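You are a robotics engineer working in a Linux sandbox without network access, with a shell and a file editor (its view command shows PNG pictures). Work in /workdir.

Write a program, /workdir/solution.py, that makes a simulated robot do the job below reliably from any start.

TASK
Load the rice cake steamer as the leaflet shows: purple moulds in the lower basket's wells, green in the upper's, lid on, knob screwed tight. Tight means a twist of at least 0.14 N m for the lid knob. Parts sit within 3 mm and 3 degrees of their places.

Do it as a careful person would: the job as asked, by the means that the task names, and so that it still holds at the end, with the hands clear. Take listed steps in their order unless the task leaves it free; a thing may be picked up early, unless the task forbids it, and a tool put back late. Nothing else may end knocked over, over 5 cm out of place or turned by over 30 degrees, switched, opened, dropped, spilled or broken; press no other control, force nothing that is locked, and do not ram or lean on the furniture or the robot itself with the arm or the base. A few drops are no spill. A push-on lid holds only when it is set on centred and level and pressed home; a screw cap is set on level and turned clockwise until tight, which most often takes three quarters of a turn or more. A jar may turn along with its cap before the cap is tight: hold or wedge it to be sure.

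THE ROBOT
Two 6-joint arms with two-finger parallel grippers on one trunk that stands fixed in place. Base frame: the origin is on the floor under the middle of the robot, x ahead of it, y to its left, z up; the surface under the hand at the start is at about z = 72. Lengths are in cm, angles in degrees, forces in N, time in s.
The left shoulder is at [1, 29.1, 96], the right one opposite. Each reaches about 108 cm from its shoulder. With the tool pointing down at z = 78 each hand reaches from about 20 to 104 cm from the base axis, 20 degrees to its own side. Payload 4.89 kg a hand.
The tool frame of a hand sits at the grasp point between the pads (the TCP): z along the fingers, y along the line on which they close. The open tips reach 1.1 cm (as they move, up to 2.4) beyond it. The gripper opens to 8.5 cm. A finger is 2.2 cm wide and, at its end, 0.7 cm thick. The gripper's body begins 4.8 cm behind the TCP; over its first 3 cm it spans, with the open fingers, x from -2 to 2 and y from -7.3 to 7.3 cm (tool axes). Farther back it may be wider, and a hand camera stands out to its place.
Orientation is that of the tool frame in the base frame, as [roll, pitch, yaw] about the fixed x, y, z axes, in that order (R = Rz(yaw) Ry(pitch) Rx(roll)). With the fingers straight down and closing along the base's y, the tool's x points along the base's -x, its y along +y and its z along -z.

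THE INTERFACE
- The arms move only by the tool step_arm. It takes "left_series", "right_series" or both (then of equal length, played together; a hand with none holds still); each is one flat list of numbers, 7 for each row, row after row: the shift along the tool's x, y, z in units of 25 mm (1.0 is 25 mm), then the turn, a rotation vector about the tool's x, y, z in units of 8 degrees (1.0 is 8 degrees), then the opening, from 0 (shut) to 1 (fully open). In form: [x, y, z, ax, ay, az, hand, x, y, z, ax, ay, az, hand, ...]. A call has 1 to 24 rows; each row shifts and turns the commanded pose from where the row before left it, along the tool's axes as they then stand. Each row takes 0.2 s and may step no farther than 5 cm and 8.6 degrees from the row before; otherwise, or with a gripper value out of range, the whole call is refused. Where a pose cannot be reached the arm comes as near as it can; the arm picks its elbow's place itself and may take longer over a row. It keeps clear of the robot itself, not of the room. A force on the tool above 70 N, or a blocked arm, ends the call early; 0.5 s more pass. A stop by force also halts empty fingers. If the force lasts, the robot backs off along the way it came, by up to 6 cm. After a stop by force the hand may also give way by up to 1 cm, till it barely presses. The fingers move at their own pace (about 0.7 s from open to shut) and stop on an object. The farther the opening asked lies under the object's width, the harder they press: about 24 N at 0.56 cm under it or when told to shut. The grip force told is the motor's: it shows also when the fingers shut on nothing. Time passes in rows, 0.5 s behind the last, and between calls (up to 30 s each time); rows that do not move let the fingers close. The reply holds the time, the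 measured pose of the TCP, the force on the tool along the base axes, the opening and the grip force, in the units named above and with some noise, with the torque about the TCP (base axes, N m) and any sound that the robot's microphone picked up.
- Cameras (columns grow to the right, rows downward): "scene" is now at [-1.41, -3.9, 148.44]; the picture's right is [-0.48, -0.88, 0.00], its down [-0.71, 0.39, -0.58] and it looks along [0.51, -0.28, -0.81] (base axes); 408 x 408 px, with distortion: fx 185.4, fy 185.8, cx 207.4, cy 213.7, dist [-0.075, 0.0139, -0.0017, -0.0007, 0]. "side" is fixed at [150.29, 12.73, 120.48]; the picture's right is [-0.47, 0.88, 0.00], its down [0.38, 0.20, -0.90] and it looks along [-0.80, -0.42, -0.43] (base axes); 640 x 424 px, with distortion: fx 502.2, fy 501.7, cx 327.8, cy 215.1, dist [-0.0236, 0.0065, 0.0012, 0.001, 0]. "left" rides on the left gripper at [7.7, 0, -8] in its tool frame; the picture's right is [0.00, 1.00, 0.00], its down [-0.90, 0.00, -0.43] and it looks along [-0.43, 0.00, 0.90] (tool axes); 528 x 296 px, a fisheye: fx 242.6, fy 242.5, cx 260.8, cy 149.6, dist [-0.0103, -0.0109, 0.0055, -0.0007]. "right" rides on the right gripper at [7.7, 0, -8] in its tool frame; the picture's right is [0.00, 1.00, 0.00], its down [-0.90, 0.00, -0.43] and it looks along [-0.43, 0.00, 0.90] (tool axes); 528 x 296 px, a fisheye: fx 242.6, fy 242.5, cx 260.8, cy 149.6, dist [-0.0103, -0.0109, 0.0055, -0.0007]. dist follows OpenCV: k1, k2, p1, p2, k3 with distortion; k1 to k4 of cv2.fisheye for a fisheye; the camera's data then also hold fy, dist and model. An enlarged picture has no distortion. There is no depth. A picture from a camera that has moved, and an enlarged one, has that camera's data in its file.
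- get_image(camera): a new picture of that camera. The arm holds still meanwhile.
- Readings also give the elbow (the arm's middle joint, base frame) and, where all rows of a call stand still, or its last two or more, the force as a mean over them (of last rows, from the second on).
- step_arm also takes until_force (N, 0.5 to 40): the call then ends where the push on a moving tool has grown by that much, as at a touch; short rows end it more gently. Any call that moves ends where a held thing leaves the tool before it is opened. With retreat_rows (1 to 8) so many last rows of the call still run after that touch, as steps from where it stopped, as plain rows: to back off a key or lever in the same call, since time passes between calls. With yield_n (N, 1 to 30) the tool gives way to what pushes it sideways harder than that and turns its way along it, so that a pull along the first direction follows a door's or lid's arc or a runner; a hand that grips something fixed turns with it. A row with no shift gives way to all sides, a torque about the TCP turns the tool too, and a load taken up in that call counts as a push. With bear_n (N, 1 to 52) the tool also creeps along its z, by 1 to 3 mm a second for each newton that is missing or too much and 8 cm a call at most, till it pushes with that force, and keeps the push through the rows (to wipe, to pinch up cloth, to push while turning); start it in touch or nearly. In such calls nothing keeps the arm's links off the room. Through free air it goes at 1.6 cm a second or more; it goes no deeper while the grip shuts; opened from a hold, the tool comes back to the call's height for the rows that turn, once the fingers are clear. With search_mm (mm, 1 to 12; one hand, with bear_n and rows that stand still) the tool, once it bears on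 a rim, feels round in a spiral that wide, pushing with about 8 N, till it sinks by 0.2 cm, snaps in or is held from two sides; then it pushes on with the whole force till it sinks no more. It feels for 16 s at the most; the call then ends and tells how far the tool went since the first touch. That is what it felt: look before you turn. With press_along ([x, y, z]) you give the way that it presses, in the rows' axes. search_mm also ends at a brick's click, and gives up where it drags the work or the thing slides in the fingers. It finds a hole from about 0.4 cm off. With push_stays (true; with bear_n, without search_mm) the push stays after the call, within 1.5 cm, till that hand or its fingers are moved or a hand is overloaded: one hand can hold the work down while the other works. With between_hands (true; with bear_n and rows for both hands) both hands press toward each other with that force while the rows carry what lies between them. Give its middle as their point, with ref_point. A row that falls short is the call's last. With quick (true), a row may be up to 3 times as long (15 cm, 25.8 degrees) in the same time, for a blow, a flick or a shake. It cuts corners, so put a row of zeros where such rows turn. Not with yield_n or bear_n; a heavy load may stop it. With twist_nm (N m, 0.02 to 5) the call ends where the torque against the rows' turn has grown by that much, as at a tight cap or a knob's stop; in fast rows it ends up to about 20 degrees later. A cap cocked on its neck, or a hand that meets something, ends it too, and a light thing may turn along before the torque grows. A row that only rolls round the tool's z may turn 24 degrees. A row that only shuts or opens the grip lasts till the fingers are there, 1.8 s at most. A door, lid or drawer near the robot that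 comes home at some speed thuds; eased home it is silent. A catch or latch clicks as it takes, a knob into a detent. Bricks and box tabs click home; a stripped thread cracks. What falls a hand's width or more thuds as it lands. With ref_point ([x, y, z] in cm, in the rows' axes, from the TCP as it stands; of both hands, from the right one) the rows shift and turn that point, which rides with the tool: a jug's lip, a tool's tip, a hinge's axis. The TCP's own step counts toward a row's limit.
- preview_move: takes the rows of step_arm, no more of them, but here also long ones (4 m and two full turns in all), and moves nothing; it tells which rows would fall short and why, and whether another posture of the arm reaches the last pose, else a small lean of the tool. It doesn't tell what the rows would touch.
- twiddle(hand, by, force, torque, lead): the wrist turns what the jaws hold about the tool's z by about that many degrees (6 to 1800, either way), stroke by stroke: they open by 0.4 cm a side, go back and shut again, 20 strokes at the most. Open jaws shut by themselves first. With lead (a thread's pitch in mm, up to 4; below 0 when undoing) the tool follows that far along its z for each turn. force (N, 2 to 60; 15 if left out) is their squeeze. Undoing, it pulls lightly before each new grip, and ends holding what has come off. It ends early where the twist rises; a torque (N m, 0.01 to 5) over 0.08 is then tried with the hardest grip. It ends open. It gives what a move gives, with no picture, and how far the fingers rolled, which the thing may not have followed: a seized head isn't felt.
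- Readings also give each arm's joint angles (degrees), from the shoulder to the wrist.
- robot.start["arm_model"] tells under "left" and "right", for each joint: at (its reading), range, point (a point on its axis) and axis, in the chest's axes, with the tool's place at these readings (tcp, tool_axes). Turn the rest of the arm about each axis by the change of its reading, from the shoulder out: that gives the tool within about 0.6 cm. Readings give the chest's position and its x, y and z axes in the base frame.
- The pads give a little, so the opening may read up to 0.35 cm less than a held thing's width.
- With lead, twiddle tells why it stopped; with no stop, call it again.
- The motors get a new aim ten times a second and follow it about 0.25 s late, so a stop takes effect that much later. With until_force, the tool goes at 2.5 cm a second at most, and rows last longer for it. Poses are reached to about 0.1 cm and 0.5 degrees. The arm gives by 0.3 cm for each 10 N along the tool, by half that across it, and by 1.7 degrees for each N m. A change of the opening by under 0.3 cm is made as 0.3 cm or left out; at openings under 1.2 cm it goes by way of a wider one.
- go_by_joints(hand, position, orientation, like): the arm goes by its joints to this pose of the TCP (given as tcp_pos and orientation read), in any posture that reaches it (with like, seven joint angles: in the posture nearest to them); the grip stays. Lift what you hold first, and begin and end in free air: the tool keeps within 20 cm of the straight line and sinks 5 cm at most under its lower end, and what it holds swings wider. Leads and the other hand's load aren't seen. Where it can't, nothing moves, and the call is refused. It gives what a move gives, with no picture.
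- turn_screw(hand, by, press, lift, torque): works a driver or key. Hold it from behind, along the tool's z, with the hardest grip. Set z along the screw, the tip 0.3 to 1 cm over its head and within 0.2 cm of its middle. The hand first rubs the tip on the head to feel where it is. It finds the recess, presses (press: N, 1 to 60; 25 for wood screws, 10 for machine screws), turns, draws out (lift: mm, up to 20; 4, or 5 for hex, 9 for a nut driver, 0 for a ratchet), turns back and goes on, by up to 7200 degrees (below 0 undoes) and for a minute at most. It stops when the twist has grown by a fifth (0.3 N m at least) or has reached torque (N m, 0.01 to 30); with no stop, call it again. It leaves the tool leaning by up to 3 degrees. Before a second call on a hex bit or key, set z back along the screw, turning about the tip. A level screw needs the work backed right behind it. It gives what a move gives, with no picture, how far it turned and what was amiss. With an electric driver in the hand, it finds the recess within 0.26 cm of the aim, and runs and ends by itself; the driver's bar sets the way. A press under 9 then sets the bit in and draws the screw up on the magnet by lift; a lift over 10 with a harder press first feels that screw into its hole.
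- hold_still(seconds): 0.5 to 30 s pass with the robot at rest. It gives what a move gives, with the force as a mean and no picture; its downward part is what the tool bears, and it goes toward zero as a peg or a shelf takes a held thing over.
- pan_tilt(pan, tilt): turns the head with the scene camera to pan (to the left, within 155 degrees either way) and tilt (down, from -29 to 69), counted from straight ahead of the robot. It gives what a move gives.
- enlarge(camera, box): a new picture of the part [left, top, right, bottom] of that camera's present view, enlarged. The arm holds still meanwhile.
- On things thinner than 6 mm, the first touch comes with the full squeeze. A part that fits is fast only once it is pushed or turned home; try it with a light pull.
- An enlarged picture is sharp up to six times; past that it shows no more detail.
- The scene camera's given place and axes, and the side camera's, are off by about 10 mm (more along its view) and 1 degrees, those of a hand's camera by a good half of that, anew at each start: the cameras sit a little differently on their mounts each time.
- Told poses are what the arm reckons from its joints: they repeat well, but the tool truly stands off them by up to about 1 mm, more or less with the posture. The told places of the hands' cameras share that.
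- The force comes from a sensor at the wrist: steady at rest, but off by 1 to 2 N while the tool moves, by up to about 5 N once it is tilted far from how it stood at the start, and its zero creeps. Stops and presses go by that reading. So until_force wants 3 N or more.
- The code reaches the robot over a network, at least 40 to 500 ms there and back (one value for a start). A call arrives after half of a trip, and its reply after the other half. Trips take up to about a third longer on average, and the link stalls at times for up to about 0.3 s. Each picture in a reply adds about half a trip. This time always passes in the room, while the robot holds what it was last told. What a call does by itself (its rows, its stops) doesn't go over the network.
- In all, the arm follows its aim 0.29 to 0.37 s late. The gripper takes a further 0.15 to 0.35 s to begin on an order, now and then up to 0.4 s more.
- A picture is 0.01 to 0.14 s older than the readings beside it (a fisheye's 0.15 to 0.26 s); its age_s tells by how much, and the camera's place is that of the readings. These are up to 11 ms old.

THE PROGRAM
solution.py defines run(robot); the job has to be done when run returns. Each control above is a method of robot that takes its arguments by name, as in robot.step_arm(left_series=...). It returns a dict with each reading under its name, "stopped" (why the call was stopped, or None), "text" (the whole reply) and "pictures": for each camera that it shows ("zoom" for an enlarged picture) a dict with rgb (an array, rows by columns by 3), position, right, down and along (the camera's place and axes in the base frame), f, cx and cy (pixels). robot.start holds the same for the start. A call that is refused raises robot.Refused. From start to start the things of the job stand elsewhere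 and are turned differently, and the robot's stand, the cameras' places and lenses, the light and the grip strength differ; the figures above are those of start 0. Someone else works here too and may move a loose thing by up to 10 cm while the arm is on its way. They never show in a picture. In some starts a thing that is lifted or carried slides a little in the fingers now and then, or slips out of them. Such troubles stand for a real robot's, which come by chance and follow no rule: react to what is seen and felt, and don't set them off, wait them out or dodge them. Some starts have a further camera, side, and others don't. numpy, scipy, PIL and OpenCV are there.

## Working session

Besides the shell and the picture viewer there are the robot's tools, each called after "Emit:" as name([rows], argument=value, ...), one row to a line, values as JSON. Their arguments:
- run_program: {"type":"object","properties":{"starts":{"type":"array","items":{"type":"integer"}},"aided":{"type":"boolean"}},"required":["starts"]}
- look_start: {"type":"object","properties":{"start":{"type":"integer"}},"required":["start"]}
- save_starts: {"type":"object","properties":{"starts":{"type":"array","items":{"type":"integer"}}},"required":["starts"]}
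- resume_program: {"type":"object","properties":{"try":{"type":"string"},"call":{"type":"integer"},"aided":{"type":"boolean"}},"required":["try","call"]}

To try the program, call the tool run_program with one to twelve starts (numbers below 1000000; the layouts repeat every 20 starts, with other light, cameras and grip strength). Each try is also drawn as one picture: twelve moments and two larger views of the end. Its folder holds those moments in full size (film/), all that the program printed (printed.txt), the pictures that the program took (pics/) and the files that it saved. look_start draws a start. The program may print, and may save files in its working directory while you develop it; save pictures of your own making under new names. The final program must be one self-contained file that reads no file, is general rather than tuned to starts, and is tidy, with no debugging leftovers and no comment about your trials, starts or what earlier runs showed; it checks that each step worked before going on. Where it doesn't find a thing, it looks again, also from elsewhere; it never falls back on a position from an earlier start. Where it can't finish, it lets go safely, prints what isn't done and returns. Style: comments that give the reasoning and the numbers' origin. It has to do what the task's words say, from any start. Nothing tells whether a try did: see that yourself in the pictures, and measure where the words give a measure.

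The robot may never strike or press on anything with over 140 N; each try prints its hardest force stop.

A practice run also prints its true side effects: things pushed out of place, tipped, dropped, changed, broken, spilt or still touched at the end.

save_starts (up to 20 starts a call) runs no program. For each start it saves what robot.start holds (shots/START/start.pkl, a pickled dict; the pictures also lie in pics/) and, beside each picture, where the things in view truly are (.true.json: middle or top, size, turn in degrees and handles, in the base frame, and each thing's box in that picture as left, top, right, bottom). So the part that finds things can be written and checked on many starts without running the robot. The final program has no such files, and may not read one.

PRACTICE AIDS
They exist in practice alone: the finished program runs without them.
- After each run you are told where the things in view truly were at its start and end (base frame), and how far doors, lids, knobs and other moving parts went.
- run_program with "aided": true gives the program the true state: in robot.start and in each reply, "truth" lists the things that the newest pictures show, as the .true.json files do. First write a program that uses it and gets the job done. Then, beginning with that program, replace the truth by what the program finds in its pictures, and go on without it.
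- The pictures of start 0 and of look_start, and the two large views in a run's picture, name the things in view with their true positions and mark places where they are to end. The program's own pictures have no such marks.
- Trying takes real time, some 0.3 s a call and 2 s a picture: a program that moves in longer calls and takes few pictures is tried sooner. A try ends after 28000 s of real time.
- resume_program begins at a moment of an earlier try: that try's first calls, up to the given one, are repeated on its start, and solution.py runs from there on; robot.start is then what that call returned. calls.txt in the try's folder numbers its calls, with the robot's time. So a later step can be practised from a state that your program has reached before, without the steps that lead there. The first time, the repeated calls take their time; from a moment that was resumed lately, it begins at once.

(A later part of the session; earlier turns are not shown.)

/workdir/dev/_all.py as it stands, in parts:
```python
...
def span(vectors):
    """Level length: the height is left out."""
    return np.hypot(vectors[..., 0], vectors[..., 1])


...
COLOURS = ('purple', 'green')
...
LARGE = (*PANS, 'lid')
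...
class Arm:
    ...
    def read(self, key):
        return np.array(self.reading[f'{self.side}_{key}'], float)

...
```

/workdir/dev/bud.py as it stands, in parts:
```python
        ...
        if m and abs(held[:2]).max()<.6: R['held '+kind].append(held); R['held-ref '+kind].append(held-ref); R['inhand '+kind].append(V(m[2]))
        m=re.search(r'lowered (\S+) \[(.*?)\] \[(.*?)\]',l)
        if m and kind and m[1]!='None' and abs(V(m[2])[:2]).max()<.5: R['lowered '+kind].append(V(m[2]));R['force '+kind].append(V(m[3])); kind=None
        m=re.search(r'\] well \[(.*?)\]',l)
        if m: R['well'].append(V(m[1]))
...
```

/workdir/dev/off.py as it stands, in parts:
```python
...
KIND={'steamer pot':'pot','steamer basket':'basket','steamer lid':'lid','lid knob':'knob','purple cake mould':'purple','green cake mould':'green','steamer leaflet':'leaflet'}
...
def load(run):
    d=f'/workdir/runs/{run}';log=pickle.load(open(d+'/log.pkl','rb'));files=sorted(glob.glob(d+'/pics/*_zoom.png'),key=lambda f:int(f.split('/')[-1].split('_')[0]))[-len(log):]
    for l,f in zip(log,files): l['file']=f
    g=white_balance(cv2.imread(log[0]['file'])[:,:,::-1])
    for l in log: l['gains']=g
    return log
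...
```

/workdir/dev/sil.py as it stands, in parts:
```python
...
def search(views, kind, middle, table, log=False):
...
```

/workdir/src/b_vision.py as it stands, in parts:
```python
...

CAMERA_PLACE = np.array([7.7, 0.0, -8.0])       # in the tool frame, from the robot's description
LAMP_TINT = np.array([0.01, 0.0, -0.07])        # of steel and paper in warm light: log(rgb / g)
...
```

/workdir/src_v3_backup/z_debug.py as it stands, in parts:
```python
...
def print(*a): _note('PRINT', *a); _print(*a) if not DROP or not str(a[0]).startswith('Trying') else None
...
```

```bash
cd /workdir/dev; sed -e "s/^    ends.append(\(.*\))$/    ends.append(\1); print(d[-8:], 'pot moved',p1-c(pot[0][1][0]),'placed',np.ravel(placed),'end',np.ravel(end),'ax',np.ravel(P[1:3]),np.array(ends[-1]),'yaw',[wrap(sq[-1][1][0]['yaw']-pot[-1][1][0]['yaw']) for sq in (b1,b2)])/" acc3.py > acc4.py; python3 acc4.py 038 039 040 041 | cut -c1-260
```

```text
start204 pot moved [0. 0.] placed [0.1 0.1 0.3 0.  0.1 0.1] end [0.1 0.2 0.1 0.3 0.1 0.2] ax [0.07 0.04 0.03 0.09] [0.22 0.32 0.22 0.36 0.35] yaw [-1.0, 0.0]
start207 pot moved [0.1 0. ] placed [ 0.1  0.1  0.2 -0.1  0.2  0.1] end [ 0.1  0.1  0.2  0.1  0.2 -0.1] ax [0.04 0.02 0.08 0.02] [0.14 0.22 0.22 0.26 0.33] yaw [0.0, 0.0]
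start211 pot moved [0.1 0. ] placed [ 0.1  0.1 -0.1 -0.1 -0.2  0. ] end [ 0.   0.1 -0.2  0.  -0.3 -0.1] ax [-0.04  0.01 -0.06  0.01] [0.1  0.2  0.32 0.2  0.23] yaw [0.0, 0.0]
start214 pot moved [0. 0.] placed [ 0.   0.   0.   0.1 -0.1  0.1] end [ 0.   0.   0.   0.1 -0.1  0.2] ax [-0.    0.06 -0.05  0.11] [0.   0.1  0.22 0.1  0.28] yaw [-1.0, 0.0]
start218 pot moved [0. 0.] placed [ 0.1  0.1  0.   0.  -0.1  0. ] end [0.1 0.1 0.  0.  0.  0. ] ax [ 0.    0.03 -0.14  0.09] [0.14 0.   0.   0.23 0.15] yaw [0.0, 0.0]
start220 pot moved [0. 0.] placed [ 0.1  0.1  0.   0.  -0.1  0. ] end [0.1 0.1 0.  0.  0.  0. ] ax [ 0.02  0.03  0.03 -0.01] [0.14 0.   0.   0.23 0.14] yaw [0.0, 0.0]
start221 pot moved [0. 0.] placed [ 0.1  0.1  0.   0.  -0.1  0.1] end [ 0.1  0.1  0.   0.  -0.1 -0.1] ax [-0.03  0.02 -0.09  0.09] [0.14 0.   0.14 0.28 0.13] yaw [0.0, 0.0]
start223 pot moved [0. 0.] placed [0.  0.  0.  0.1 0.1 0.1] end [0.1 0.  0.1 0.1 0.1 0. ] ax [0.07 0.08 0.06 0.11] [0.1  0.14 0.1  0.23 0.31] yaw [0.0, 0.0]
start225 pot moved [0. 0.] placed [ 0.   0.1  0.  -0.1  0.1  0. ] end [ 0.1  0.1  0.1 -0.1  0.1  0. ] ax [0.01 0.04 0.   0.04] [0.14 0.14 0.1  0.27 0.24] yaw [0.0, 0.0]
start226 pot moved [0. 0.] placed [ 0.1  0.1  0.  -0.1  0.  -0.1] end [ 0.1  0.1  0.   0.   0.1 -0.1] ax [ 0.01 -0.01  0.   -0.04] [0.14 0.   0.14 0.26 0.18] yaw [0.0, 0.0]
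start234 pot moved [0. 0.] placed [ 0.   0.  -0.1  0.1 -0.1  0.1] end [ 0.   0.   0.   0.  -0.1  0. ] ax [-0.05  0.08 -0.1   0.09] [0.   0.   0.1  0.15 0.18] yaw [0.0, 0.0]
start222 pot moved [0. 0.] placed [ 0.   0.   0.   0.  -0.1  0.1] end [0.  0.  0.  0.  0.  0.1] ax [ 0.01  0.02 -0.    0.01] [0.   0.   0.1  0.21 0.13] yaw [0.0, 0.0]
start240 pot moved [0. 0.] placed [ 0.1  0.1  0.1  0.2 -0.1  0.2] end [ 0.1  0.1  0.   0.2 -0.1  0.2] ax [0.02 0.06 0.01 0.09] [0.14 0.2  0.22 0.26 0.32] yaw [0.0, -1.0]
start241 pot moved [0. 0.] placed [ 0.   0.   0.  -0.1  0.1 -0.1] end [ 0.   0.   0.1 -0.1  0.2 -0.2] ax [ 0.01 -0.02  0.06 -0.03] [0.   0.14 0.28 0.08 0.24] yaw [0.0, 0.0]
start242 pot moved [0. 0.] placed [0.  0.  0.1 0.2 0.1 0.1] end [0.1 0.  0.1 0.2 0.2 0.1] ax [-0.02 -0.02 -0.01  0.02] [0.1  0.22 0.22 0.14 0.34] yaw [0.0, 0.0]
start243 pot moved [0. 0.] placed [ 0.1  0.1  0.  -0.1  0.   0. ] end [ 0.1  0.1  0.1 -0.1  0.1 -0.1] ax [-0.03  0.01 -0.03 -0.01] [0.14 0.14 0.14 0.23 0.24] yaw [0.0, 0.0]
start244 pot moved [0.1 0. ] placed [0.  0.  0.  0.1 0.  0.1] end [ 0.   0.   0.   0.  -0.1  0. ] ax [ 0.01  0.08 -0.01  0.09] [0.   0.   0.1  0.15 0.13] yaw [0.0, 0.0]
start245 pot moved [0. 0.] placed [0.  0.  0.  0.  0.1 0. ] end [0. 0. 0. 0. 0. 0.] ax [ 0.01 -0.01  0.    0.01] [0.   0.   0.   0.15 0.15] yaw [0.0, 0.0]
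start246 pot moved [0. 0.] placed [0.1 0.  0.1 0.  0.  0. ] end [ 0.1  0.   0.  -0.1  0.  -0.1] ax [0.04 0.03 0.04 0.03] [0.1  0.1  0.1  0.24 0.16] yaw [0.0, 0.0]
start247 pot moved [0. 0.] placed [ 0.   0.1  0.  -0.1  0.  -0.1] end [0.1 0.1 0.  0.  0.1 0.1] ax [0.01 0.01 0.02 0.04] [0.14 0.   0.14 0.34 0.14] yaw [0.0, 0.0]
start248 pot moved [0. 0.] placed [ 0.   0.1  0.   0.  -0.1  0.1] end [0.1 0.1 0.  0.  0.  0. ] ax [-0.    0.02  0.01  0.04] [0.14 0.   0.   0.23 0.14] yaw [0.0, 0.0]
start249 pot moved [0. 0.] placed [0.  0.1 0.  0.1 0.  0.1] end [0.1 0.1 0.1 0.1 0.1 0.1] ax [0.01 0.07 0.03 0.09] [0.14 0.14 0.14 0.27 0.23] yaw [0.0, 0.0]
start250 pot moved [0. 0.] placed [ 0.   0.  -0.1  0.  -0.1  0.1] end [ 0.   0.  -0.1  0.1  0.   0.1] ax [-0.02  0.05 -0.04  0.08] [0.   0.14 0.1  0.15 0.18] yaw [0.0, 0.0]
start242 pot moved [0. 0.] placed [ 0.   0.1 -0.1  0.   0.   0. ] end [ 0.   0.1  0.   0.   0.  -0.1] ax [ 0.    0.03 -0.01  0.01] [0.1  0.   0.1  0.13 0.18] yaw [0.0, 0.0]
start251 pot moved [0. 0.] placed [ 0.1  0.1  0.2 -0.1  0.1 -0.2] end [ 0.2  0.   0.2 -0.1  0.1 -0.2] ax [ 0.08  0.    0.11 -0.  ] [0.2  0.22 0.22 0.33 0.37] yaw [0.0, 0.0]
start252 pot moved [0. 0.] placed [ 0.   0.   0.  -0.1  0.   0. ] end [ 0.   0.   0.  -0.1  0.1  0. ] ax [0.02 0.02 0.01 0.02] [0.   0.1  0.1  0.13 0.22] yaw [0.0, 0.0]
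start253 pot moved [0.1 0. ] placed [ 0.   0.  -0.1 -0.1 -0.2  0.1] end [-0.1  0.  -0.2  0.  -0.2  0.1] ax [-0.01  0.04 -0.07  0.09] [0.1  0.2  0.22 0.11 0.31] yaw [0.0, 0.0]
start254 pot moved [0. 0.] placed [ 0.1  0.1 -0.1  0.1 -0.1  0.1] end [ 0.1  0.1 -0.1  0.1 -0.1  0.1] ax [-0.07  0.02 -0.11  0.03] [0.14 0.14 0.14 0.27 0.18] yaw [0.0, 0.0]
start255 pot moved [0. 0.] placed [0.1 0.  0.  0.  0.  0. ] end [ 0.1 -0.1  0.   0.   0.1  0. ] ax [-0.01  0.01 -0.01  0.05] [0.14 0.   0.1  0.2  0.15] yaw [0.0, 0.0]
start256 pot moved [0. 0.] placed [0.1 0.  0.2 0.  0.1 0. ] end [0.1 0.  0.2 0.  0.1 0. ] ax [0.03 0.   0.05 0.02] [0.1  0.2  0.1  0.29 0.28] yaw [0.0, 0.0]
start257 pot moved [0. 0.] placed [ 0.1  0.1  0.  -0.1 -0.1 -0.1] end [ 0.1  0.   0.  -0.1  0.  -0.1] ax [-0.02 -0.02 -0.01  0.01] [0.1  0.1  0.1  0.23 0.22] yaw [0.0, 0.0]
start258 pot moved [0. 0.] placed [ 0.1  0.   0.  -0.1  0.   0. ] end [ 0.1  0.1  0.  -0.1  0.   0. ] ax [-0.02 -0.05 -0.04 -0.04] [0.14 0.1  0.   0.27 0.13] yaw [0.0, 0.0]
start259 pot moved [0. 0.] placed [ 0.   0.1  0.  -0.1  0.  -0.1] end [0.1 0.1 0.  0.  0.1 0. ] ax [-0.03 -0.05 -0.04 -0.11] [0.14 0.   0.1  0.2  0.15] yaw [0.0, 0.0]
start260 pot moved [0. 0.] placed [ 0.1  0.   0.  -0.1 -0.1 -0.1] end [ 0.1  0.   0.  -0.1  0.1  0. ] ax [ 0.01 -0.03  0.03 -0.07] [0.1  0.1  0.1  0.23 0.2 ] yaw [0.0, 0.0]
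start261 pot moved [0.1 0. ] placed [ 0.   0.1  0.  -0.1 -0.1 -0.1] end [ 0.   0.1 -0.1 -0.1 -0.2 -0.1] ax [-0.05  0.03 -0.07  0.02] [0.1  0.14 0.22 0.14 0.22] yaw [0.0, 0.0]
start263 pot moved [0. 0.] placed [ 0.   0.  -0.1  0.1  0.   0. ] end [0.  0.  0.  0.1 0.  0. ] ax [-0.01  0.03  0.01  0.03] [0.   0.1  0.   0.13 0.18] yaw [0.0, 0.0]
common          [-0.01 -0.01] [0.05 0.05]
pot fit         [0.01 0.02] [0.03 0.03]
lid fit         [-0.01  0.01] [0.03 0.04]
axis@pot        [0.01 0.02] [0.03 0.03]
axis@b1         [0.   0.02] [0.03 0.03]
axis@b2         [-0.01  0.03] [0.05 0.05]
axis@lid        [0.   0.03] [0.06 0.06]
placed b1       [0.05 0.05] [0.05 0.05]
placed b2       [ 0.01 -0.01] [0.09 0.09]
placed lid      [-0.02  0.02] [0.09 0.09]
end b1          [0.06 0.05] [0.06 0.06]
end b2          [0.02 0.01] [0.09 0.1 ]
end lid         [0.02 0.  ] [0.11 0.1 ]
purple in well  [0.05 0.  ] [0.04 0.04]
green in well   [0.04 0.01] [0.04 0.04]
purple sd       [0.05 0.05] [0.02 0.02]
green sd        [0.06 0.06] [0.02 0.02]
36 over .3 [0 1 1 3 7] 9 over .25 18
```

```bash
cd /workdir/dev; cat > lid5.py <<'E'
from off import *
import re
V=lambda s:np.array([float(x) for x in s.split()])
rows=[]
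for pre in sys.argv[1:]:
  for d in sorted(glob.glob(f'/workdir/runs/{pre}_start*')):
    try: S=[l for l in pickle.load(open(d+'/log.pkl','rb')) if l['truth']]
    except: continue
    m=re.search(r'\[(\d+) t\d+\] screwed \S+ \[(.*?)\]',open(d+'/notes.txt').read())
    if not m: continue
    n=int(m[1]); 
    before=[l for l in S if l['n']<n][-1]; after=[l for l in S if l['n']>n][-1]
    st=lambda l:[p[1][:2] for p in l['parts'] if p[3] and p[0] in LARGE]
    tcp=st(before)[-1]+V(m[2])[:2]
    aim=st(before)[-1]+np.clip(st(before)[0]-st(before)[-1],-.2,.2)
    T=lambda l,k:np.array([t['centre'][:2] for t in l['truth'] if KIND.get(t['name'])==k][0])
    pot=[T(l,'pot') for l in S if any(KIND.get(t['name'])=='pot' for t in l['truth'])][-1]
    lid=T(after,'lid')
    rows.append(np.r_[tcp-aim,lid-tcp,aim-pot,lid-pot,st(after)[-1]-lid,st(after)[-1]-aim])
rows=np.array(rows)
for i,k in enumerate('tcp-aim|lid-tcp|aim-pot|lid-pot|seen-lid|seen-aim'.split('|')): print(k,rows[:,2*i:2*i+2].mean(0).round(3),rows[:,2*i:2*i+2].std(0).round(3))
print(np.corrcoef(rows[:,6:8].ravel(),rows[:,10:12].ravel())[0,1])
E
python3 lid5.py 038 039 040 041; cd ..; tail -48 runs/041_start251/moves.txt | cut -c1-170
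```

```text
tcp-aim [0.04 0.02] [0.05 0.05]
lid-tcp [ 0.01 -0.03] [0.05 0.05]
aim-pot [-0.03  0.01] [0.09 0.08]
lid-pot [0.02 0.  ] [0.11 0.1 ]
seen-lid [-0.01  0.03] [0.05 0.06]
seen-aim [0.04 0.01] [0.06 0.07]
0.7419116752673625
[271 t475.7] 11 {} dz -2.57 [72.07, -32.77, 93.98] F [-0.2, -0.2, 0.3] T [0.01, -0.04, -0.02] w 3.28 | right joints allow a turn about the tool's z of: [310.0, -30.0]
[273 t476.9] 2 {} dz 0.00 [72.08, -32.78, 93.96] F [-0.1, -0.2, 0.0] T [0.03, -0.01, -0.02] w 3.28 | right joints allow a turn about the tool's z of: [310.0, -30.0]
[274 t477.9] 2 {'until_force': 6.0} dz 0.51 [72.0, -32.74, 93.44] F [0.0, -0.2, 0.5] T [0.02, -0.01, -0.02] w 3.28 | right joints allow a turn about the tool's z of: [310
[275 t481.2] 21 {'until_force': 4.0} dz 3.05 [72.03, -32.74, 91.8] F [0.6, 0.3, 1.6] T [-0.1, 0.1, -0.04] w 3.28 | right joints allow a turn about the tool's z of: [310.0
[276 t487.1] 24 {'bear_n': 8, 'twist_nm': 0.1, 'press_along': [0.0017453283658983086, -1.2256248670095516e-16, 0.9999984769132876]} dz -0.00 [72.1, -32.81, 91.74] F [-0.9
[277 t489.9] 11 {'bear_n': 8, 'twist_nm': 0.1, 'press_along': [0.0017453283658983086, -1.2256248670095516e-16, 0.9999984769132876]} dz -0.00 [72.03, -32.83, 91.69] F [2.2
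[278 t491.6] 1 {} dz 0.00 [72.02, -32.82, 91.7] F [0.3, -0.2, 0.2] T [0.03, 0.05, -0.01] w 4.63 | right joints allow a turn about the tool's z of: [30.0, -310.0]
[279 t492.6] 2 {} dz -0.60 [72.03, -32.82, 91.93] F [0.3, -0.4, 0.2] T [0.04, 0.05, -0.02] w 4.63 | right joints allow a turn about the tool's z of: [30.0, -310.0]
[280 t493.9] 3 {} dz -4.00 [72.04, -32.8, 95.95] F [0.0, -0.3, -0.2] T [0.04, 0.01, -0.03] w 4.63 | right joints allow a turn about the tool's z of: [30.0, -310.0]
[281 t499.7] 24 {} dz 0.56 [72.02, -32.79, 95.38] F [0.3, -0.4, 0.1] T [0.06, 0.05, -0.02] w 4.63 | right joints allow a turn about the tool's z of: [220.0, -120.0]
[282 t502.7] 12 {} dz 0.00 [72.02, -32.84, 95.4] F [0.2, -0.4, 0.4] T [0.06, 0.03, -0.02] w 4.63 | right joints allow a turn about the tool's z of: [310.0, -30.0]
[283 t505.2] 9 {'until_force': 6.0} dz 4.01 [72.05, -32.79, 91.35] F [0.5, 0.0, 0.6] T [-0.01, 0.07, -0.01] w 4.63 | right joints allow a turn about the tool's z of: [310
[284 t506.2] 2 {} dz 0.00 [72.04, -32.79, 91.37] F [0.3, 0.1, 0.4] T [-0.03, 0.05, -0.01] w 4.63 | right joints allow a turn about the tool's z of: [310.0, -30.0]
[285 t508.1] 1 {} dz 0.00 [72.04, -32.79, 91.38] F [0.4, -0.3, 1.2] T [0.03, 0.04, -0.01] w 3.28 | right joints allow a turn about the tool's z of: [310.0, -30.0]
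[286 t512.7] 20 {'bear_n': 8, 'twist_nm': 0.1} dz 0.00 [72.08, -32.82, 91.3] F [-2.1, -0.4, 8.6] T [-0.05, -0.09, 0.01] w 3.28 | right joints allow a turn about the tool'
[287 t514.4] 1 {} dz 0.00 [72.07, -32.82, 91.3] F [0.2, -0.3, 0.4] T [0.03, 0.03, -0.02] w 4.45 | right joints allow a turn about the tool's z of: [30.0, -310.0]
[288 t515.4] 2 {} dz -0.60 [72.08, -32.83, 91.51] F [-0.1, -0.7, 0.0] T [0.09, -0.02, -0.02] w 4.45 | right joints allow a turn about the tool's z of: [30.0, -310.0]
[289 t520.9] 24 {} dz 0.09 [72.06, -32.81, 91.53] F [0.0, 0.2, 0.4] T [-0.03, -0.01, -0.02] w 4.45 | right joints allow a turn about the tool's z of: [220.0, -130.0]
[290 t524.1] 13 {} dz 0.04 [72.05, -32.8, 91.52] F [0.4, -0.5, 0.4] T [0.06, 0.06, -0.03] w 4.45 | right joints allow a turn about the tool's z of: [310.0, -30.0]
[291 t526.0] 1 {} dz 0.00 [72.07, -32.8, 91.54] F [0.5, -0.8, 0.6] T [0.1, 0.07, -0.04] w 3.2 | right joints allow a turn about the tool's z of: [310.0, -30.0]
[292 t532.2] 20 {'bear_n': 8, 'twist_nm': 0.1} dz 0.00 [72.09, -32.83, 91.42] F [-1.1, -0.5, 6.5] T [0.08, 0.11, 0.02] w 3.2 | right joints allow a turn about the tool's 
[293 t533.9] 1 {} dz 0.00 [72.08, -32.83, 91.42] F [0.2, -0.6, 0.3] T [0.08, 0.04, -0.02] w 4.37 | right joints allow a turn about the tool's z of: [30.0, -310.0]
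[294 t534.9] 2 {} dz -0.60 [72.07, -32.82, 91.63] F [0.1, -0.4, 0.1] T [0.06, 0.01, -0.02] w 4.37 | right joints allow a turn about the tool's z of: [30.0, -310.0]
[295 t540.4] 24 {} dz 0.17 [72.06, -32.81, 91.48] F [0.0, -0.2, 0.1] T [0.03, 0.0, -0.02] w 4.37 | right joints allow a turn about the tool's z of: [220.0, -120.0]
[296 t543.4] 12 {} dz 0.08 [72.05, -32.77, 91.35] F [0.6, -0.1, 0.2] T [0.01, 0.09, -0.03] w 4.37 | right joints allow a turn about the tool's z of: [310.0, -30.0]
[297 t545.2] 1 {} dz 0.00 [72.05, -32.77, 91.36] F [0.0, -0.2, 0.7] T [0.01, 0.03, -0.03] w 3.25 | right joints allow a turn about the tool's z of: [310.0, -30.0]
[298 t551.5] 20 {'bear_n': 8, 'twist_nm': 0.1} dz 0.00 [72.07, -32.81, 91.27] F [-1.0, -0.6, 6.3] T [0.1, 0.13, 0.02] w 3.25 | right joints allow a turn about the tool's 
[299 t553.2] 1 {} dz 0.00 [72.06, -32.81, 91.27] F [0.0, -0.5, 0.1] T [0.08, 0.01, -0.02] w 4.39 | right joints allow a turn about the tool's z of: [30.0, -310.0]
[300 t554.2] 2 {} dz -0.60 [72.06, -32.82, 91.5] F [0.5, -0.4, 0.0] T [0.06, 0.07, -0.02] w 4.39 | right joints allow a turn about the tool's z of: [30.0, -310.0]
[301 t559.6] 24 {} dz 0.08 [72.08, -32.82, 91.51] F [0.6, -0.4, -0.4] T [0.06, 0.08, -0.02] w 4.39 | right joints allow a turn about the tool's z of: [220.0, -120.0]
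[302 t562.7] 12 {} dz 0.04 [72.06, -32.79, 91.56] F [0.4, 0.0, -0.1] T [0.0, 0.07, -0.02] w 4.39 | right joints allow a turn about the tool's z of: [310.0, -30.0]
[303 t564.5] 1 {} dz 0.00 [72.06, -32.8, 91.57] F [0.0, -0.4, 0.0] T [0.03, 0.02, -0.01] w 3.28 | right joints allow a turn about the tool's z of: [310.0, -30.0]
[304 t569.6] 20 {'bear_n': 8, 'twist_nm': 0.1} dz 0.00 [72.08, -32.83, 91.48] F [-1.7, -0.4, 8.7] T [0.04, 0.06, 0.02] w 3.28 | right joints allow a turn about the tool's
[305 t571.2] 1 {} dz 0.00 [72.07, -32.83, 91.48] F [-0.1, -0.2, 0.2] T [0.04, -0.01, -0.03] w 4.47 | right joints allow a turn about the tool's z of: [30.0, -310.0]
[306 t572.3] 2 {} dz -0.60 [72.06, -32.83, 91.68] F [0.1, -0.1, -0.1] T [0.01, 0.01, -0.02] w 4.47 | right joints allow a turn about the tool's z of: [30.0, -310.0]
[307 t577.7] 24 {} dz 0.20 [72.08, -32.81, 91.45] F [0.3, 0.2, 0.1] T [-0.03, 0.04, -0.02] w 4.47 | right joints allow a turn about the tool's z of: [220.0, -130.0]
[308 t581.0] 13 {} dz 0.10 [72.07, -32.78, 91.4] F [0.6, 0.0, -0.2] T [0.0, 0.08, -0.02] w 4.47 | right joints allow a turn about the tool's z of: [310.0, -30.0]
[309 t582.8] 1 {} dz 0.00 [72.07, -32.76, 91.41] F [0.3, 0.1, 0.0] T [-0.02, 0.05, -0.03] w 3.25 | right joints allow a turn about the tool's z of: [310.0, -30.0]
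[310 t584.1] 20 {'bear_n': 8, 'twist_nm': 0.1} dz 0.00 [72.08, -32.73, 91.38] F [-0.8, -0.2, 1.8] T [0.04, 0.01, -0.06] w 3.2 | right joints allow a turn about the tool's
[311 t585.4] 3 {'bear_n': 10} dz 0.00 [72.11, -32.74, 91.38] F [-0.9, -0.6, 10.7] T [0.01, 0.18, 0.23] w 3.2 | right joints allow a turn about the tool's z of: [280.0, -6
[312 t587.2] 1 {} dz 0.00 [72.1, -32.74, 91.38] F [-0.2, -0.1, 0.5] T [0.01, -0.02, -0.02] w 4.6 | right joints allow a turn about the tool's z of: [280.0, -60.0]
[313 t588.3] 2 {} dz -0.60 [72.09, -32.72, 91.49] F [-0.2, 0.2, 0.0] T [-0.04, -0.02, -0.02] w 4.6 | right joints allow a turn about the tool's z of: [280.0, -60.0]
[314 t589.9] 5 {} dz -8.00 [72.12, -32.75, 99.51] F [-0.3, 0.2, -0.3] T [-0.04, -0.04, -0.03] w 4.6 | right joints allow a turn about the tool's z of: [280.0, -60.0]
[315 t591.2] 3 {} dz -0.23 [71.24, -31.4, 99.69] F [0.0, -0.3, 0.4] T [0.04, 0.0, -0.02] w 4.6 | right joints allow a turn about the tool's z of: [290.0, -50.0]
[317 t592.7] 3 {} dz 1.89 [71.47, -31.82, 97.77] F [-1.5, 0.6, 0.0] T [-0.08, -0.18, -0.02] w 4.6 | right joints allow a turn about the tool's z of: [300.0, -40.0]
[319 t594.0] 1 {} dz 0.00 [71.47, -31.82, 97.77] F [-1.4, 0.6, 0.3] T [-0.08, -0.18, -0.03] w 5.8 | right joints allow a turn about the tool's z of: [300.0, -40.0]
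[320 t595.7] 5 {} dz -7.73 [71.49, -31.77, 105.79] F [-1.4, -0.3, -0.3] T [0.06, -0.17, -0.05] w 5.8 | right joints allow a turn about the tool's z of: [300.0, -40.0]
[321 t596.9] 3 {} dz -2.14 [71.49, -31.76, 107.97] F [-1.2, -0.4, 0.0] T [0.05, -0.16, -0.04] w 5.8 | right joints allow a turn about the tool's z of: [300.0, -40.0]
```

```bash
cd /workdir/dev; cat > wellbias.py <<'E'
from off import *
import re
V=lambda s:np.array([float(x) for x in s.split()])
rows=[]
for pre in sys.argv[1:]:
  for d in sorted(glob.glob(f'/workdir/runs/{pre}_start*')):
    try: S={l['n']:l for l in pickle.load(open(d+'/log.pkl','rb'))}
    except: continue
    q=[];cur=None
    for l in open(d+'/notes.txt').read().split('\n'):
        m=re.search(r'picked (purple|green) .*tilt \S+ \[(.*?)\] (\S+)',l)
        if m: pk=V(m[2])
        m=re.search(r'\[(\d+) t\d+\] held (purple|green) True \[(.*?)\] (\S+)',l)
        if m: cur=(S[int(m[1])]['R'],V(m[3]),float(m[4]),pk)
        m=re.search(r'lowered (\S+) \[(.*?)\]',l)
        if m and cur is not None and m[1]!='None' and float(m[1])<.3: q.append((*cur,V(m[2])));cur=None
        m=re.search(r'\] well \[(.*?)\]',l)
        if m and q:
            R,h,t,pk,low=q.pop(0);w=V(m[1])
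            if span(w)<.4: rows.append(np.r_[w[:2],R[:2,0],R[:2,1],low[:2],h,pk,t])
r=np.array(rows);print(len(r))
w=r[:,:2];X=r[:,2:4];Y=r[:,4:6];low=r[:,6:8];h=r[:,8:11];pk=r[:,11:14]
print('yaw hist',np.histogram(np.degrees(np.arctan2(-X[:,1],-X[:,0])),bins=np.arange(-180,181,45))[0])
one=np.ones(len(r));z=0*one
cols={'base x':np.c_[one,z],'base y':np.c_[z,one],'tool x':X,'tool y':Y,'low':low,'dx':X*(h-pk)[:,:1],'dy':Y*(h-pk)[:,1:2]}
A=np.array([c.ravel() for c in cols.values()]).T
s,*_=np.linalg.lstsq(A,w.ravel(),rcond=None);res=(w.ravel()-A@s).reshape(-1,2)
se=np.sqrt(np.diag(np.linalg.inv(A.T@A)))*res.std()
for k,v,e in zip(cols,s,se):print(k,round(v,3),round(e,3))
print('res',res.std(0),'tool frame',(res*X).sum(1).std(),(res*Y).sum(1).std(),'raw',w.mean(0),w.std(0))
print('h-pk',(h-pk).mean(0),(h-pk).std(0))
E
python3 wellbias.py 038 039 040 041; grep -n "DOWNWARD =\|ON_LEVEL =\|LOOSE =" -A2 ../src/b_vision.py
```

```text
374
yaw hist [  8  35  26 112  65  82   7  39]
base x 0.019 0.002
base y -0.0 0.002
tool x -0.049 0.003
tool y -0.01 0.002
low 0.762 0.045
dx -0.239 0.054
dy -0.156 0.061
res [0.04 0.04] tool frame 0.04891341261173636 0.029669542930287254 raw [0.06 0.  ] [0.06 0.06]
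h-pk [0.04 0.01 0.06] [0.04 0.03 0.07]
130:ON_LEVEL = np.diag([5.0, 5.0, 0, 0, 0, 0])[:2]          # upright, at a known height
131-ANY_HEIGHT = np.diag([5.0, 5.0, 5.0, 0, 0, 0])[:3]      # upright
132:LOOSE = np.diag([5.0, 5.0, 5.0, 20.0, 20.0, 0])[:5]     # tilted, too
133:DOWNWARD = np.diag([0.02, 0.02, 1.0, 0, 0, 0])[:3]      # upright, and only its height in doubt
134-
135-
```

```bash
cd /workdir/dev; cat > bias2.py <<'E'
from off import *
import re,collections
np.set_printoptions(precision=3)
V=lambda s:np.array([float(x) for x in s.split()])
D=collections.defaultdict(list)
for pre in sys.argv[1:]:
  for d in sorted(glob.glob(f'/workdir/runs/{pre}_start*')):
    try: S={l['n']:l for l in pickle.load(open(d+'/log.pkl','rb'))}
    except: continue
    for l in open(d+'/notes.txt').read().split('\n'):
        m=re.search(r'\[(\d+) t\d+\] (picked|held|refit) (\w+) .*err \[(.*?)\]',l)
        if not m: continue
        n=max(k for k in S if k<=int(m[1]));e=V(m[4])
        if abs(e).max()>.5: continue
        k=m[3] if m[3] not in COLOURS else 'mould'
        D[m[2],k,S[n]['tag'] if m[2]=='refit' else ''].append(e@S[n]['R'])
for k in sorted(D):a=np.array(D[k]);print(k,len(a),a.mean(0),a.std(0))
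E
python3 bias2.py 038 039 040 041; sed -n '/^def find_edge/,/^def handle_yaw/p' ../src/b_vision.py
```

```text
('held', 'basket', '') 75 [ 0.021 -0.007  0.042] [0.071 0.06  0.052]
('held', 'knob', '') 36 [ 0.081  0.013 -0.036] [0.066 0.043 0.075]
('held', 'lid', '') 36 [ 0.012  0.008 -0.037] [0.066 0.057 0.056]
('held', 'mould', '') 377 [0.07  0.005 0.019] [0.058 0.056 0.055]
('picked', 'basket', '') 75 [ 0.005  0.018 -0.034] [0.077 0.077 0.037]
('picked', 'knob', '') 36 [0.01  0.004 0.017] [0.067 0.044 0.036]
('picked', 'lid', '') 55 [ 0.062  0.004 -0.046] [0.081 0.076 0.054]
('picked', 'mould', '') 375 [ 0.036  0.004 -0.034] [0.065 0.059 0.037]
('refit', 'basket', 'check_wells/locate_stack') 79 [ 0.001 -0.002 -0.035] [0.062 0.057 0.037]
('refit', 'basket', 'persist/check_wells') 158 [-0.009  0.007 -0.034] [0.06  0.06  0.036]
('refit', 'basket', 'persist/place_cover') 75 [-0.005 -0.01  -0.034] [0.058 0.067 0.037]
('refit', 'basket', 'persist/place_mould') 377 [ 0.009 -0.    -0.033] [0.068 0.063 0.037]
('refit', 'basket', 'pick/close_in') 75 [ 0.005  0.018 -0.034] [0.077 0.077 0.037]
('refit', 'basket', 'place_cover/locate_stack') 86 [ 0.003 -0.003 -0.043] [0.069 0.068 0.044]
('refit', 'lid', 'fit_knob/locate_stack') 38 [-0.025  0.005 -0.081] [0.067 0.053 0.033]
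('refit', 'lid', 'persist/place_cover') 36 [-0.028  0.01  -0.082] [0.071 0.067 0.033]
('refit', 'lid', 'pick/close_in') 93 [ 0.08   0.011 -0.042] [0.083 0.079 0.056]
('refit', 'lid', 'start_knob/locate_stack') 36 [-0.025  0.011 -0.082] [0.056 0.06  0.033]
('refit', 'pot', 'place_cover/locate_stack') 76 [ 0.015  0.001 -0.033] [0.058 0.058 0.037]
def find_edge(view, edge, pose, reach):
    """Pixels of the sharpest step within `reach` of an edge, and how many places were tried."""
    outward = heading(np.arange(0, 360, 5.0))
    points = edge.radius * outward + edge.height * UP
    sight = pose.inverse()(view.camera.p) - points
    shown = np.ones(len(points), bool)
    for side, circles in ((-1, edge.inside), (1, edge.outside)):
        for radius, height in circles:
            passing = span(points + sight * (height - edge.height) / sight[:, 2:])
            shown &= side * (passing - radius) > -0.01
    steps = np.linspace(-reach, reach, 41)
    # Over a wide reach, a highlight on steel would be a sharper step than the rim.
    cue = 'is grey' if edge.cue == 'steel' and reach > 0.6 else edge.cue
    profiles = view.sample(cue, pose(points[:, None] + outward[:, None] * steps[:, None]))
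    shown &= np.isfinite(profiles).all(axis=1)
    profiles = edge.sign * profiles[shown]
    slope = gaussian_filter1d(profiles, 2.0, axis=1, order=1, mode='nearest')
    k = slope[:, 1:-1].argmax(axis=1) + 1
    before, at, after = (slope[np.arange(len(k)), k + i] for i in (-1, 0, 1))
    fraction = np.clip((after - before) / (2 * (2 * at - before - after) + 1e-9), -1, 1)
    found = points[shown] + outward[shown] * (steps[k] + fraction * reach / 20)[:, None]
    return view.pixels(pose(found[at > 0.005])), shown.sum()


def fit_edges(views, kind, pose, freedom=ON_LEVEL, reach=0.7):
    """Fit a round part's edges in some views. Gives its pose and the share of edge that agrees."""
    pixel = max(np.linalg.norm(view.camera.p - pose.p) / view.focal for view in views)
    # The knob's lobes stand 0.07 cm off its mean circle.
    noise = max(0.5 * pixel, 0.06 if kind == 'knob' else 0.025)
    for window in np.geomspace(reach, max(0.17, 2.5 * pixel), 4):
        found = [(view, edge, *find_edge(view, edge, pose, window))
                 for view in views for edge in EDGES[kind]]

        def misfit(trial):
            return np.concatenate([span(view.trace_back(pixels, trial, edge.height)) - edge.radius
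                                   for view, edge, pixels, _ in found])

        if len(misfit(pose)) < 15:
            return pose, 0.0
        pose = adjust(pose, misfit, freedom, max(noise, window / 6))
    # Less than half of a circle in view counts as disagreeing.
    tried = max(sum(entry[3] for entry in found), 36)
    return pose, np.sum(np.abs(misfit(pose)) < 2 * noise) / tried


def dark_dots(view, pose):
    """Pixels of the round dark dots of a steam hole's size (0.3 cm) about a basket's floor."""
    step = 0.05
    grid = square_grid(10.0, step, FLOOR)
    patch = view.sample('light', pose(grid))
    shown = cv2.erode(np.uint8(np.isfinite(patch)), np.ones((11, 11))) > 0
    patch = np.nan_to_num(patch)
    around, within = (cv2.GaussianBlur(patch, (0, 0), blur / step) for blur in (0.24, 0.1))
    at = peaks((around - within) * shown, 0.02, 9)
    # One Newton step takes each peak to a fraction of the grid's step.
    dy, dx = np.gradient(around - within)
    dyy, dxy, dxx = (np.gradient(slope, axis=k)[at] for slope, k in ((dy, 0), (dy, 1), (dx, 1)))
    det = dxx * dyy - dxy ** 2
    round_ones = det > 0.18 * (dxx + dyy) ** 2      # 0.25 for a circle, 0 along a line
    shift = np.column_stack([dxy * dy[at] - dyy * dx[at], dxy * dx[at] - dxx * dy[at], 0 * det])
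    points = grid[at][round_ones] + step * shift[round_ones] / det[round_ones, None]
    return view.pixels(pose(points))


def lock_grid(dots):
    """The yaw, scale and shift that bring most steam holes onto these dots of the floor's plane.

    The dots' Fourier peaks give the scale, and the yaw up to the grid's 60 degrees. The five
    gaps at the wells break that symmetry, so a vote among the six yaws settles it.
    """
    yaws, scales = np.arange(0, 60, 1.0), np.arange(0.92, 1.08, 0.01)
    phases = heading(yaws[:, None] + (30, 90, 150)) @ dots.T * 2 * np.pi / ROW_PITCH
    strength = np.array([np.abs(np.exp(1j * phases / s).sum(axis=-1)).sum(axis=-1) for s in scales])
    i, j = np.unravel_index(strength.argmax(), strength.shape)
    choices = []
    for yaw in yaws[j] + 60 * np.arange(6):
        shifts = (dots[:, None] - scales[i] * HOLES @ turn(yaw * UP).T).reshape(-1, 3)[:, :2]
        shifts = shifts[span(shifts) < 11.0]
        if len(shifts):     # where few holes show, the votes may tie: the smaller shift wins
            votes = cKDTree(shifts).query_ball_point(shifts, 0.2, return_length=True) - span(shifts)
            choices.append((votes.max(), yaw, shifts[votes.argmax()]))
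    _, yaw, shift = max(choices, key=lambda choice: choice[0], default=(0, 0.0, np.zeros(2)))
    return yaw, scales[i], np.r_[shift, 0]


def fit_holes(view, pose, freedom=ON_LEVEL):
    """Fit a basket by its steam holes, from a pose within 10 cm and of any yaw.

    Gives the pose, the holes that were found (basket frame) and their pixels. Chance alone
    matches some 10 of them; a plain view shows over 100.
    """
    freedom = np.vstack([freedom, np.r_[0, 0, 0, 20 * UP]])
    tree = cKDTree(HOLES)
    for _ in range(2):      # again, since the vote is surer once height and tilt are right
        pixels = dark_dots(view, pose)
        if len(pixels) < 20:
            return pose, HOLES[:0], pixels[:0]
        yaw, scale, shift = lock_grid(view.trace_back(pixels, pose, FLOOR))
        pose = pose * upright(shift, yaw)
        if freedom[:, 2].any():      # a grid that looks too large is nearer than was thought
            pose.p += (view.camera.p - pose(FLOOR * UP)) * (1 - 1 / scale)
        for gate in (0.3, 0.2, 0.1):
            gap, index = tree.query(view.trace_back(pixels, pose, FLOOR))
            holes, seen = HOLES[index[gap < gate]], pixels[gap < gate]
            if len(holes) < 10:
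                return pose, holes, seen
            pose = adjust(pose, lambda trial: (view.trace_back(seen, trial, FLOOR) - holes).ravel(),
                          freedom, gate / 3)
    return pose, holes, seen


def fit_mount(sightings, basket):
    """Find the camera mount's error from one basket's holes, seen with the hand turned many ways.

    sightings holds (view, holes, pixels). Gives the mount, the basket's pose and the misfit of
    the worst view (cm).
    """
    # The mount is off by about 0.6 cm and 0.6 degrees; the table's height is known to 0.5 cm.
    spread = np.array([0.6, 0.6, 0.6, 0.6, 0.6, 0.6, 5.0, 5.0, 0.5, 10.0])
    camera = Pose(CAMERA_PLACE)

    def unpack(x):
        x = x * spread
        mount = camera * Pose().nudged(x[:6]) * camera.inverse()
        return mount, upright(np.r_[basket.p[:2], TABLE_GUESS] + x[6:9], basket.yaw + x[9])

    def misfits(x):
        mount, pose = unpack(x)
        for view, _, _ in sightings:
            view.remount(mount)
        return [view.trace_back(pixels, pose, FLOOR) - holes for view, holes, pixels in sightings]

    # The holes of one view share the arm's own error (0.05 cm), so they count as about ten.
    x = least_squares(lambda x: np.concatenate([m.ravel() / 0.05 * (10 / len(m)) ** 0.5
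                                                for m in misfits(x)] + [x]), np.zeros(10)).x
    return *unpack(x), max(np.median(span(m)) for m in misfits(x))


FAMILY = {kind: f'is {kind}' if kind in COLOURS else 'is grey' for kind in PROFILE}
COMPASS = heading(np.arange(0, 360, 15))[:, :2]


def outlines(mask):
    lines, _ = cv2.findContours(mask, cv2.RETR_EXTERNAL, cv2.CHAIN_APPROX_NONE)
    return [line[:, 0] for line in lines]


def find_patches(view, kind, distance):
    """Outlines (pixels) of the patches of a part's colour, at about this distance."""
    mask = np.uint8((view.cues[FAMILY[kind]] > 0) & (view.hidden == 0))
    # Specks and slivers are dropped; gaps from highlights are closed.
    size = int(view.focal / distance * (1.0 if kind in LARGE else 0.35)) | 1
    kernel = cv2.getStructuringElement(cv2.MORPH_ELLIPSE, (size, size))
    mask = cv2.morphologyEx(cv2.morphologyEx(mask, cv2.MORPH_CLOSE, np.ones((3, 3))),
                            cv2.MORPH_OPEN, kernel)
    return outlines(mask)


def fits_size(view, outline, kind, middle):
    """Could this patch be a part at that place? Of steel on edge, only a sliver may show."""
    across = 2 * RADIUS[kind] * view.focal / view.camera.inverse()(middle)[2]
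    short, long = sorted(np.array(cv2.minAreaRect(outline)[1]) / across)
    area = cv2.contourArea(outline) / (np.pi / 4 * across ** 2)
    return 0.06 < area < 2.5 if kind in LARGE else area > 0.25 and short > 0.4 and long < 1.6


def fill_out(view, outline, reach):
    """Steel that faces the table mirrors its red: grow a patch to the sharpest edge in reach."""
    patch = cv2.fillPoly(np.zeros_like(view.hidden), [outline], 1)
    outside = (cv2.distanceTransform(1 - patch, cv2.DIST_L2, 3) > reach) | (view.hidden > 0)
    seeds = np.int32(np.where(outside, 1, 2 * cv2.erode(patch, np.ones((3, 3)))))
    red = np.uint8(300 * np.clip(cv2.GaussianBlur(view.cues['red'], (0, 0), 1.0), 0.1, 0.85))
    grown = np.uint8(cv2.watershed(cv2.merge([red] * 3), seeds) == 2) | patch
    return max(outlines(grown), key=len)


def unclear(view, kind):
    """Where a part may reach without showing. In deep shade, the knob passes for the table."""
    light = view.cues['light']
    return (view.hidden > 0) | (light < np.median(light) - 0.7) & (kind == 'knob')


def fit_outlines(sightings, kind, middle, table):
    """Poses of a part, any way up, that suit its outlines: (misfit, pose), the best first.

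    What is compared is how far outline and model reach in each of 24 directions of the picture.
    Where an outline ends at something unclear, the model may reach farther.
    """
    points, targets = hull(kind), []
    points = points[span(points) > 0.5]     # the lid's stud is too thin to show
    for view, outline in sightings:
        if kind in LARGE:
            pixels_per_cm = view.focal / np.linalg.norm(view.camera.p - middle)
            outline = fill_out(view, outline, 6 * pixels_per_cm)
        reach = outline @ COMPASS.T
        beyond = np.int32(outline[reach.argmax(axis=0)] + 4 * COMPASS) + 5
        cut = np.pad(unclear(view, kind), 5, constant_values=True)[beyond[:, 1], beyond[:, 0]]
        targets.append((view, reach.max(axis=0), cut))

    def misfit(pose):
        placed, gaps = pose(points), []
        for view, reach, cut in targets:
            gap = (view.pixels(placed) @ COMPASS.T).max(axis=0) - reach
            gap *= np.linalg.norm(view.camera.p - pose.p) / view.focal
            gaps.append(np.where(cut, np.minimum(gap, 0), gap))
        return np.concatenate(gaps + [[min(placed[:, 2].min() - table, 0)] * 10])

    freedom = np.diag([10.0, 10.0, 10.0, 90.0, 90.0, 90.0])
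    noise = RADIUS[kind] / 25
    tilt = 30 if kind in LARGE else 80
    fits = []
    for tip in (0 * UP, (180, 0, 0), *(tilt * heading(np.arange(0, 360, 60)))):
        for yaw in (0, 60, 120) if kind in PANS else (0,):
            axes = turn(tip) @ turn(yaw * UP)
            pose = Pose(middle - axes[:, 2] * HEIGHT[kind] / 2, axes)
            for coarse in (8, 1):
                pose = adjust(pose, misfit, freedom, coarse * noise)
            fits.append((np.mean(np.minimum(np.abs(misfit(pose)) / noise, 4)), pose))
    return sorted(fits, key=lambda fit: fit[0])


def knob_mismatch(view, outline, pose):
    """The area in which a patch and the knob's silhouette differ, as a share of the patch's."""
    patch = cv2.fillPoly(np.zeros_like(view.hidden), [outline], 1) > 0
    circles = np.int32(view.pixels(pose(hull('knob')))).reshape(len(PROFILE['knob']), -1, 2)
    shape = np.zeros_like(view.hidden)
    for pair in zip(circles, circles[1:]):
        cv2.fillConvexPoly(shape, cv2.convexHull(np.vstack(pair)), 1)
    bare = ~unclear(view, 'knob') & (view.cues['is grey'] == 0)
    return np.where(shape > 0, bare, patch).sum() / patch.sum()


def fit_stray(sightings, kind, middle, table):
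    """The pose of a part that has fallen or been moved, from (view, outline)s; None if none fits.

    Where its top shows, edges or steam holes are surer than outlines, which lack the faces that
    look down and so take on the table's colour.
    """
    views = [view for view, _ in sightings]
    # The knob is nearly round every way, and only its waist tells how it lies. On the lid's dome
    # its mirror image spoils the outline, but there it can only have stayed by standing.
    if kind == 'knob' and middle[2] < table + HEIGHT['pot']:
        fits = [(np.mean([knob_mismatch(*sighting, pose) for sighting in sightings]), pose)
                for _, pose in fit_outlines(sightings, kind, middle, table)]
        mismatch, pose = min(fits, key=lambda fit: fit[0])
        _note('  knob outlines', [(round(m, 2), round(p.tilt)) for m, p in fits[:6]])
        return pose if mismatch < 0.22 else None

    def refine(guess):
        if kind == 'basket':
            fits = [fit_holes(view, guess, LOOSE) for view in views]
            pose, holes, _ = max(fits, key=lambda fit: len(fit[1]))
            support = len(holes) / 80
        else:
            pose, support = fit_edges(views, kind, guess, LOOSE, 2.0 if kind == 'lid' else 0.9)
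        _note('  refine', kind, guess.p, round(guess.tilt), '->', pose.p, round(pose.tilt, 1), round(support, 2))
        return pose if support > 0.6 and pose(hull(kind))[:, 2].min() > table - 0.8 else None

    pose = refine(Pose(middle - HEIGHT[kind] / 2 * UP))
    if pose:
        return pose
    fits = fit_outlines(sightings, kind, middle, table)
    _note('  outlines', [(round(m, 2), round(p.tilt)) for m, p in fits[:6]])
    for guess in [pose for _, pose in fits if pose.tilt < 70][:3]:
        pose = refine(guess)
        if pose:
            return pose
    misfit, pose = fits[0]
    return pose if misfit < 1.5 else None


def handle_yaw(views, pot):
```

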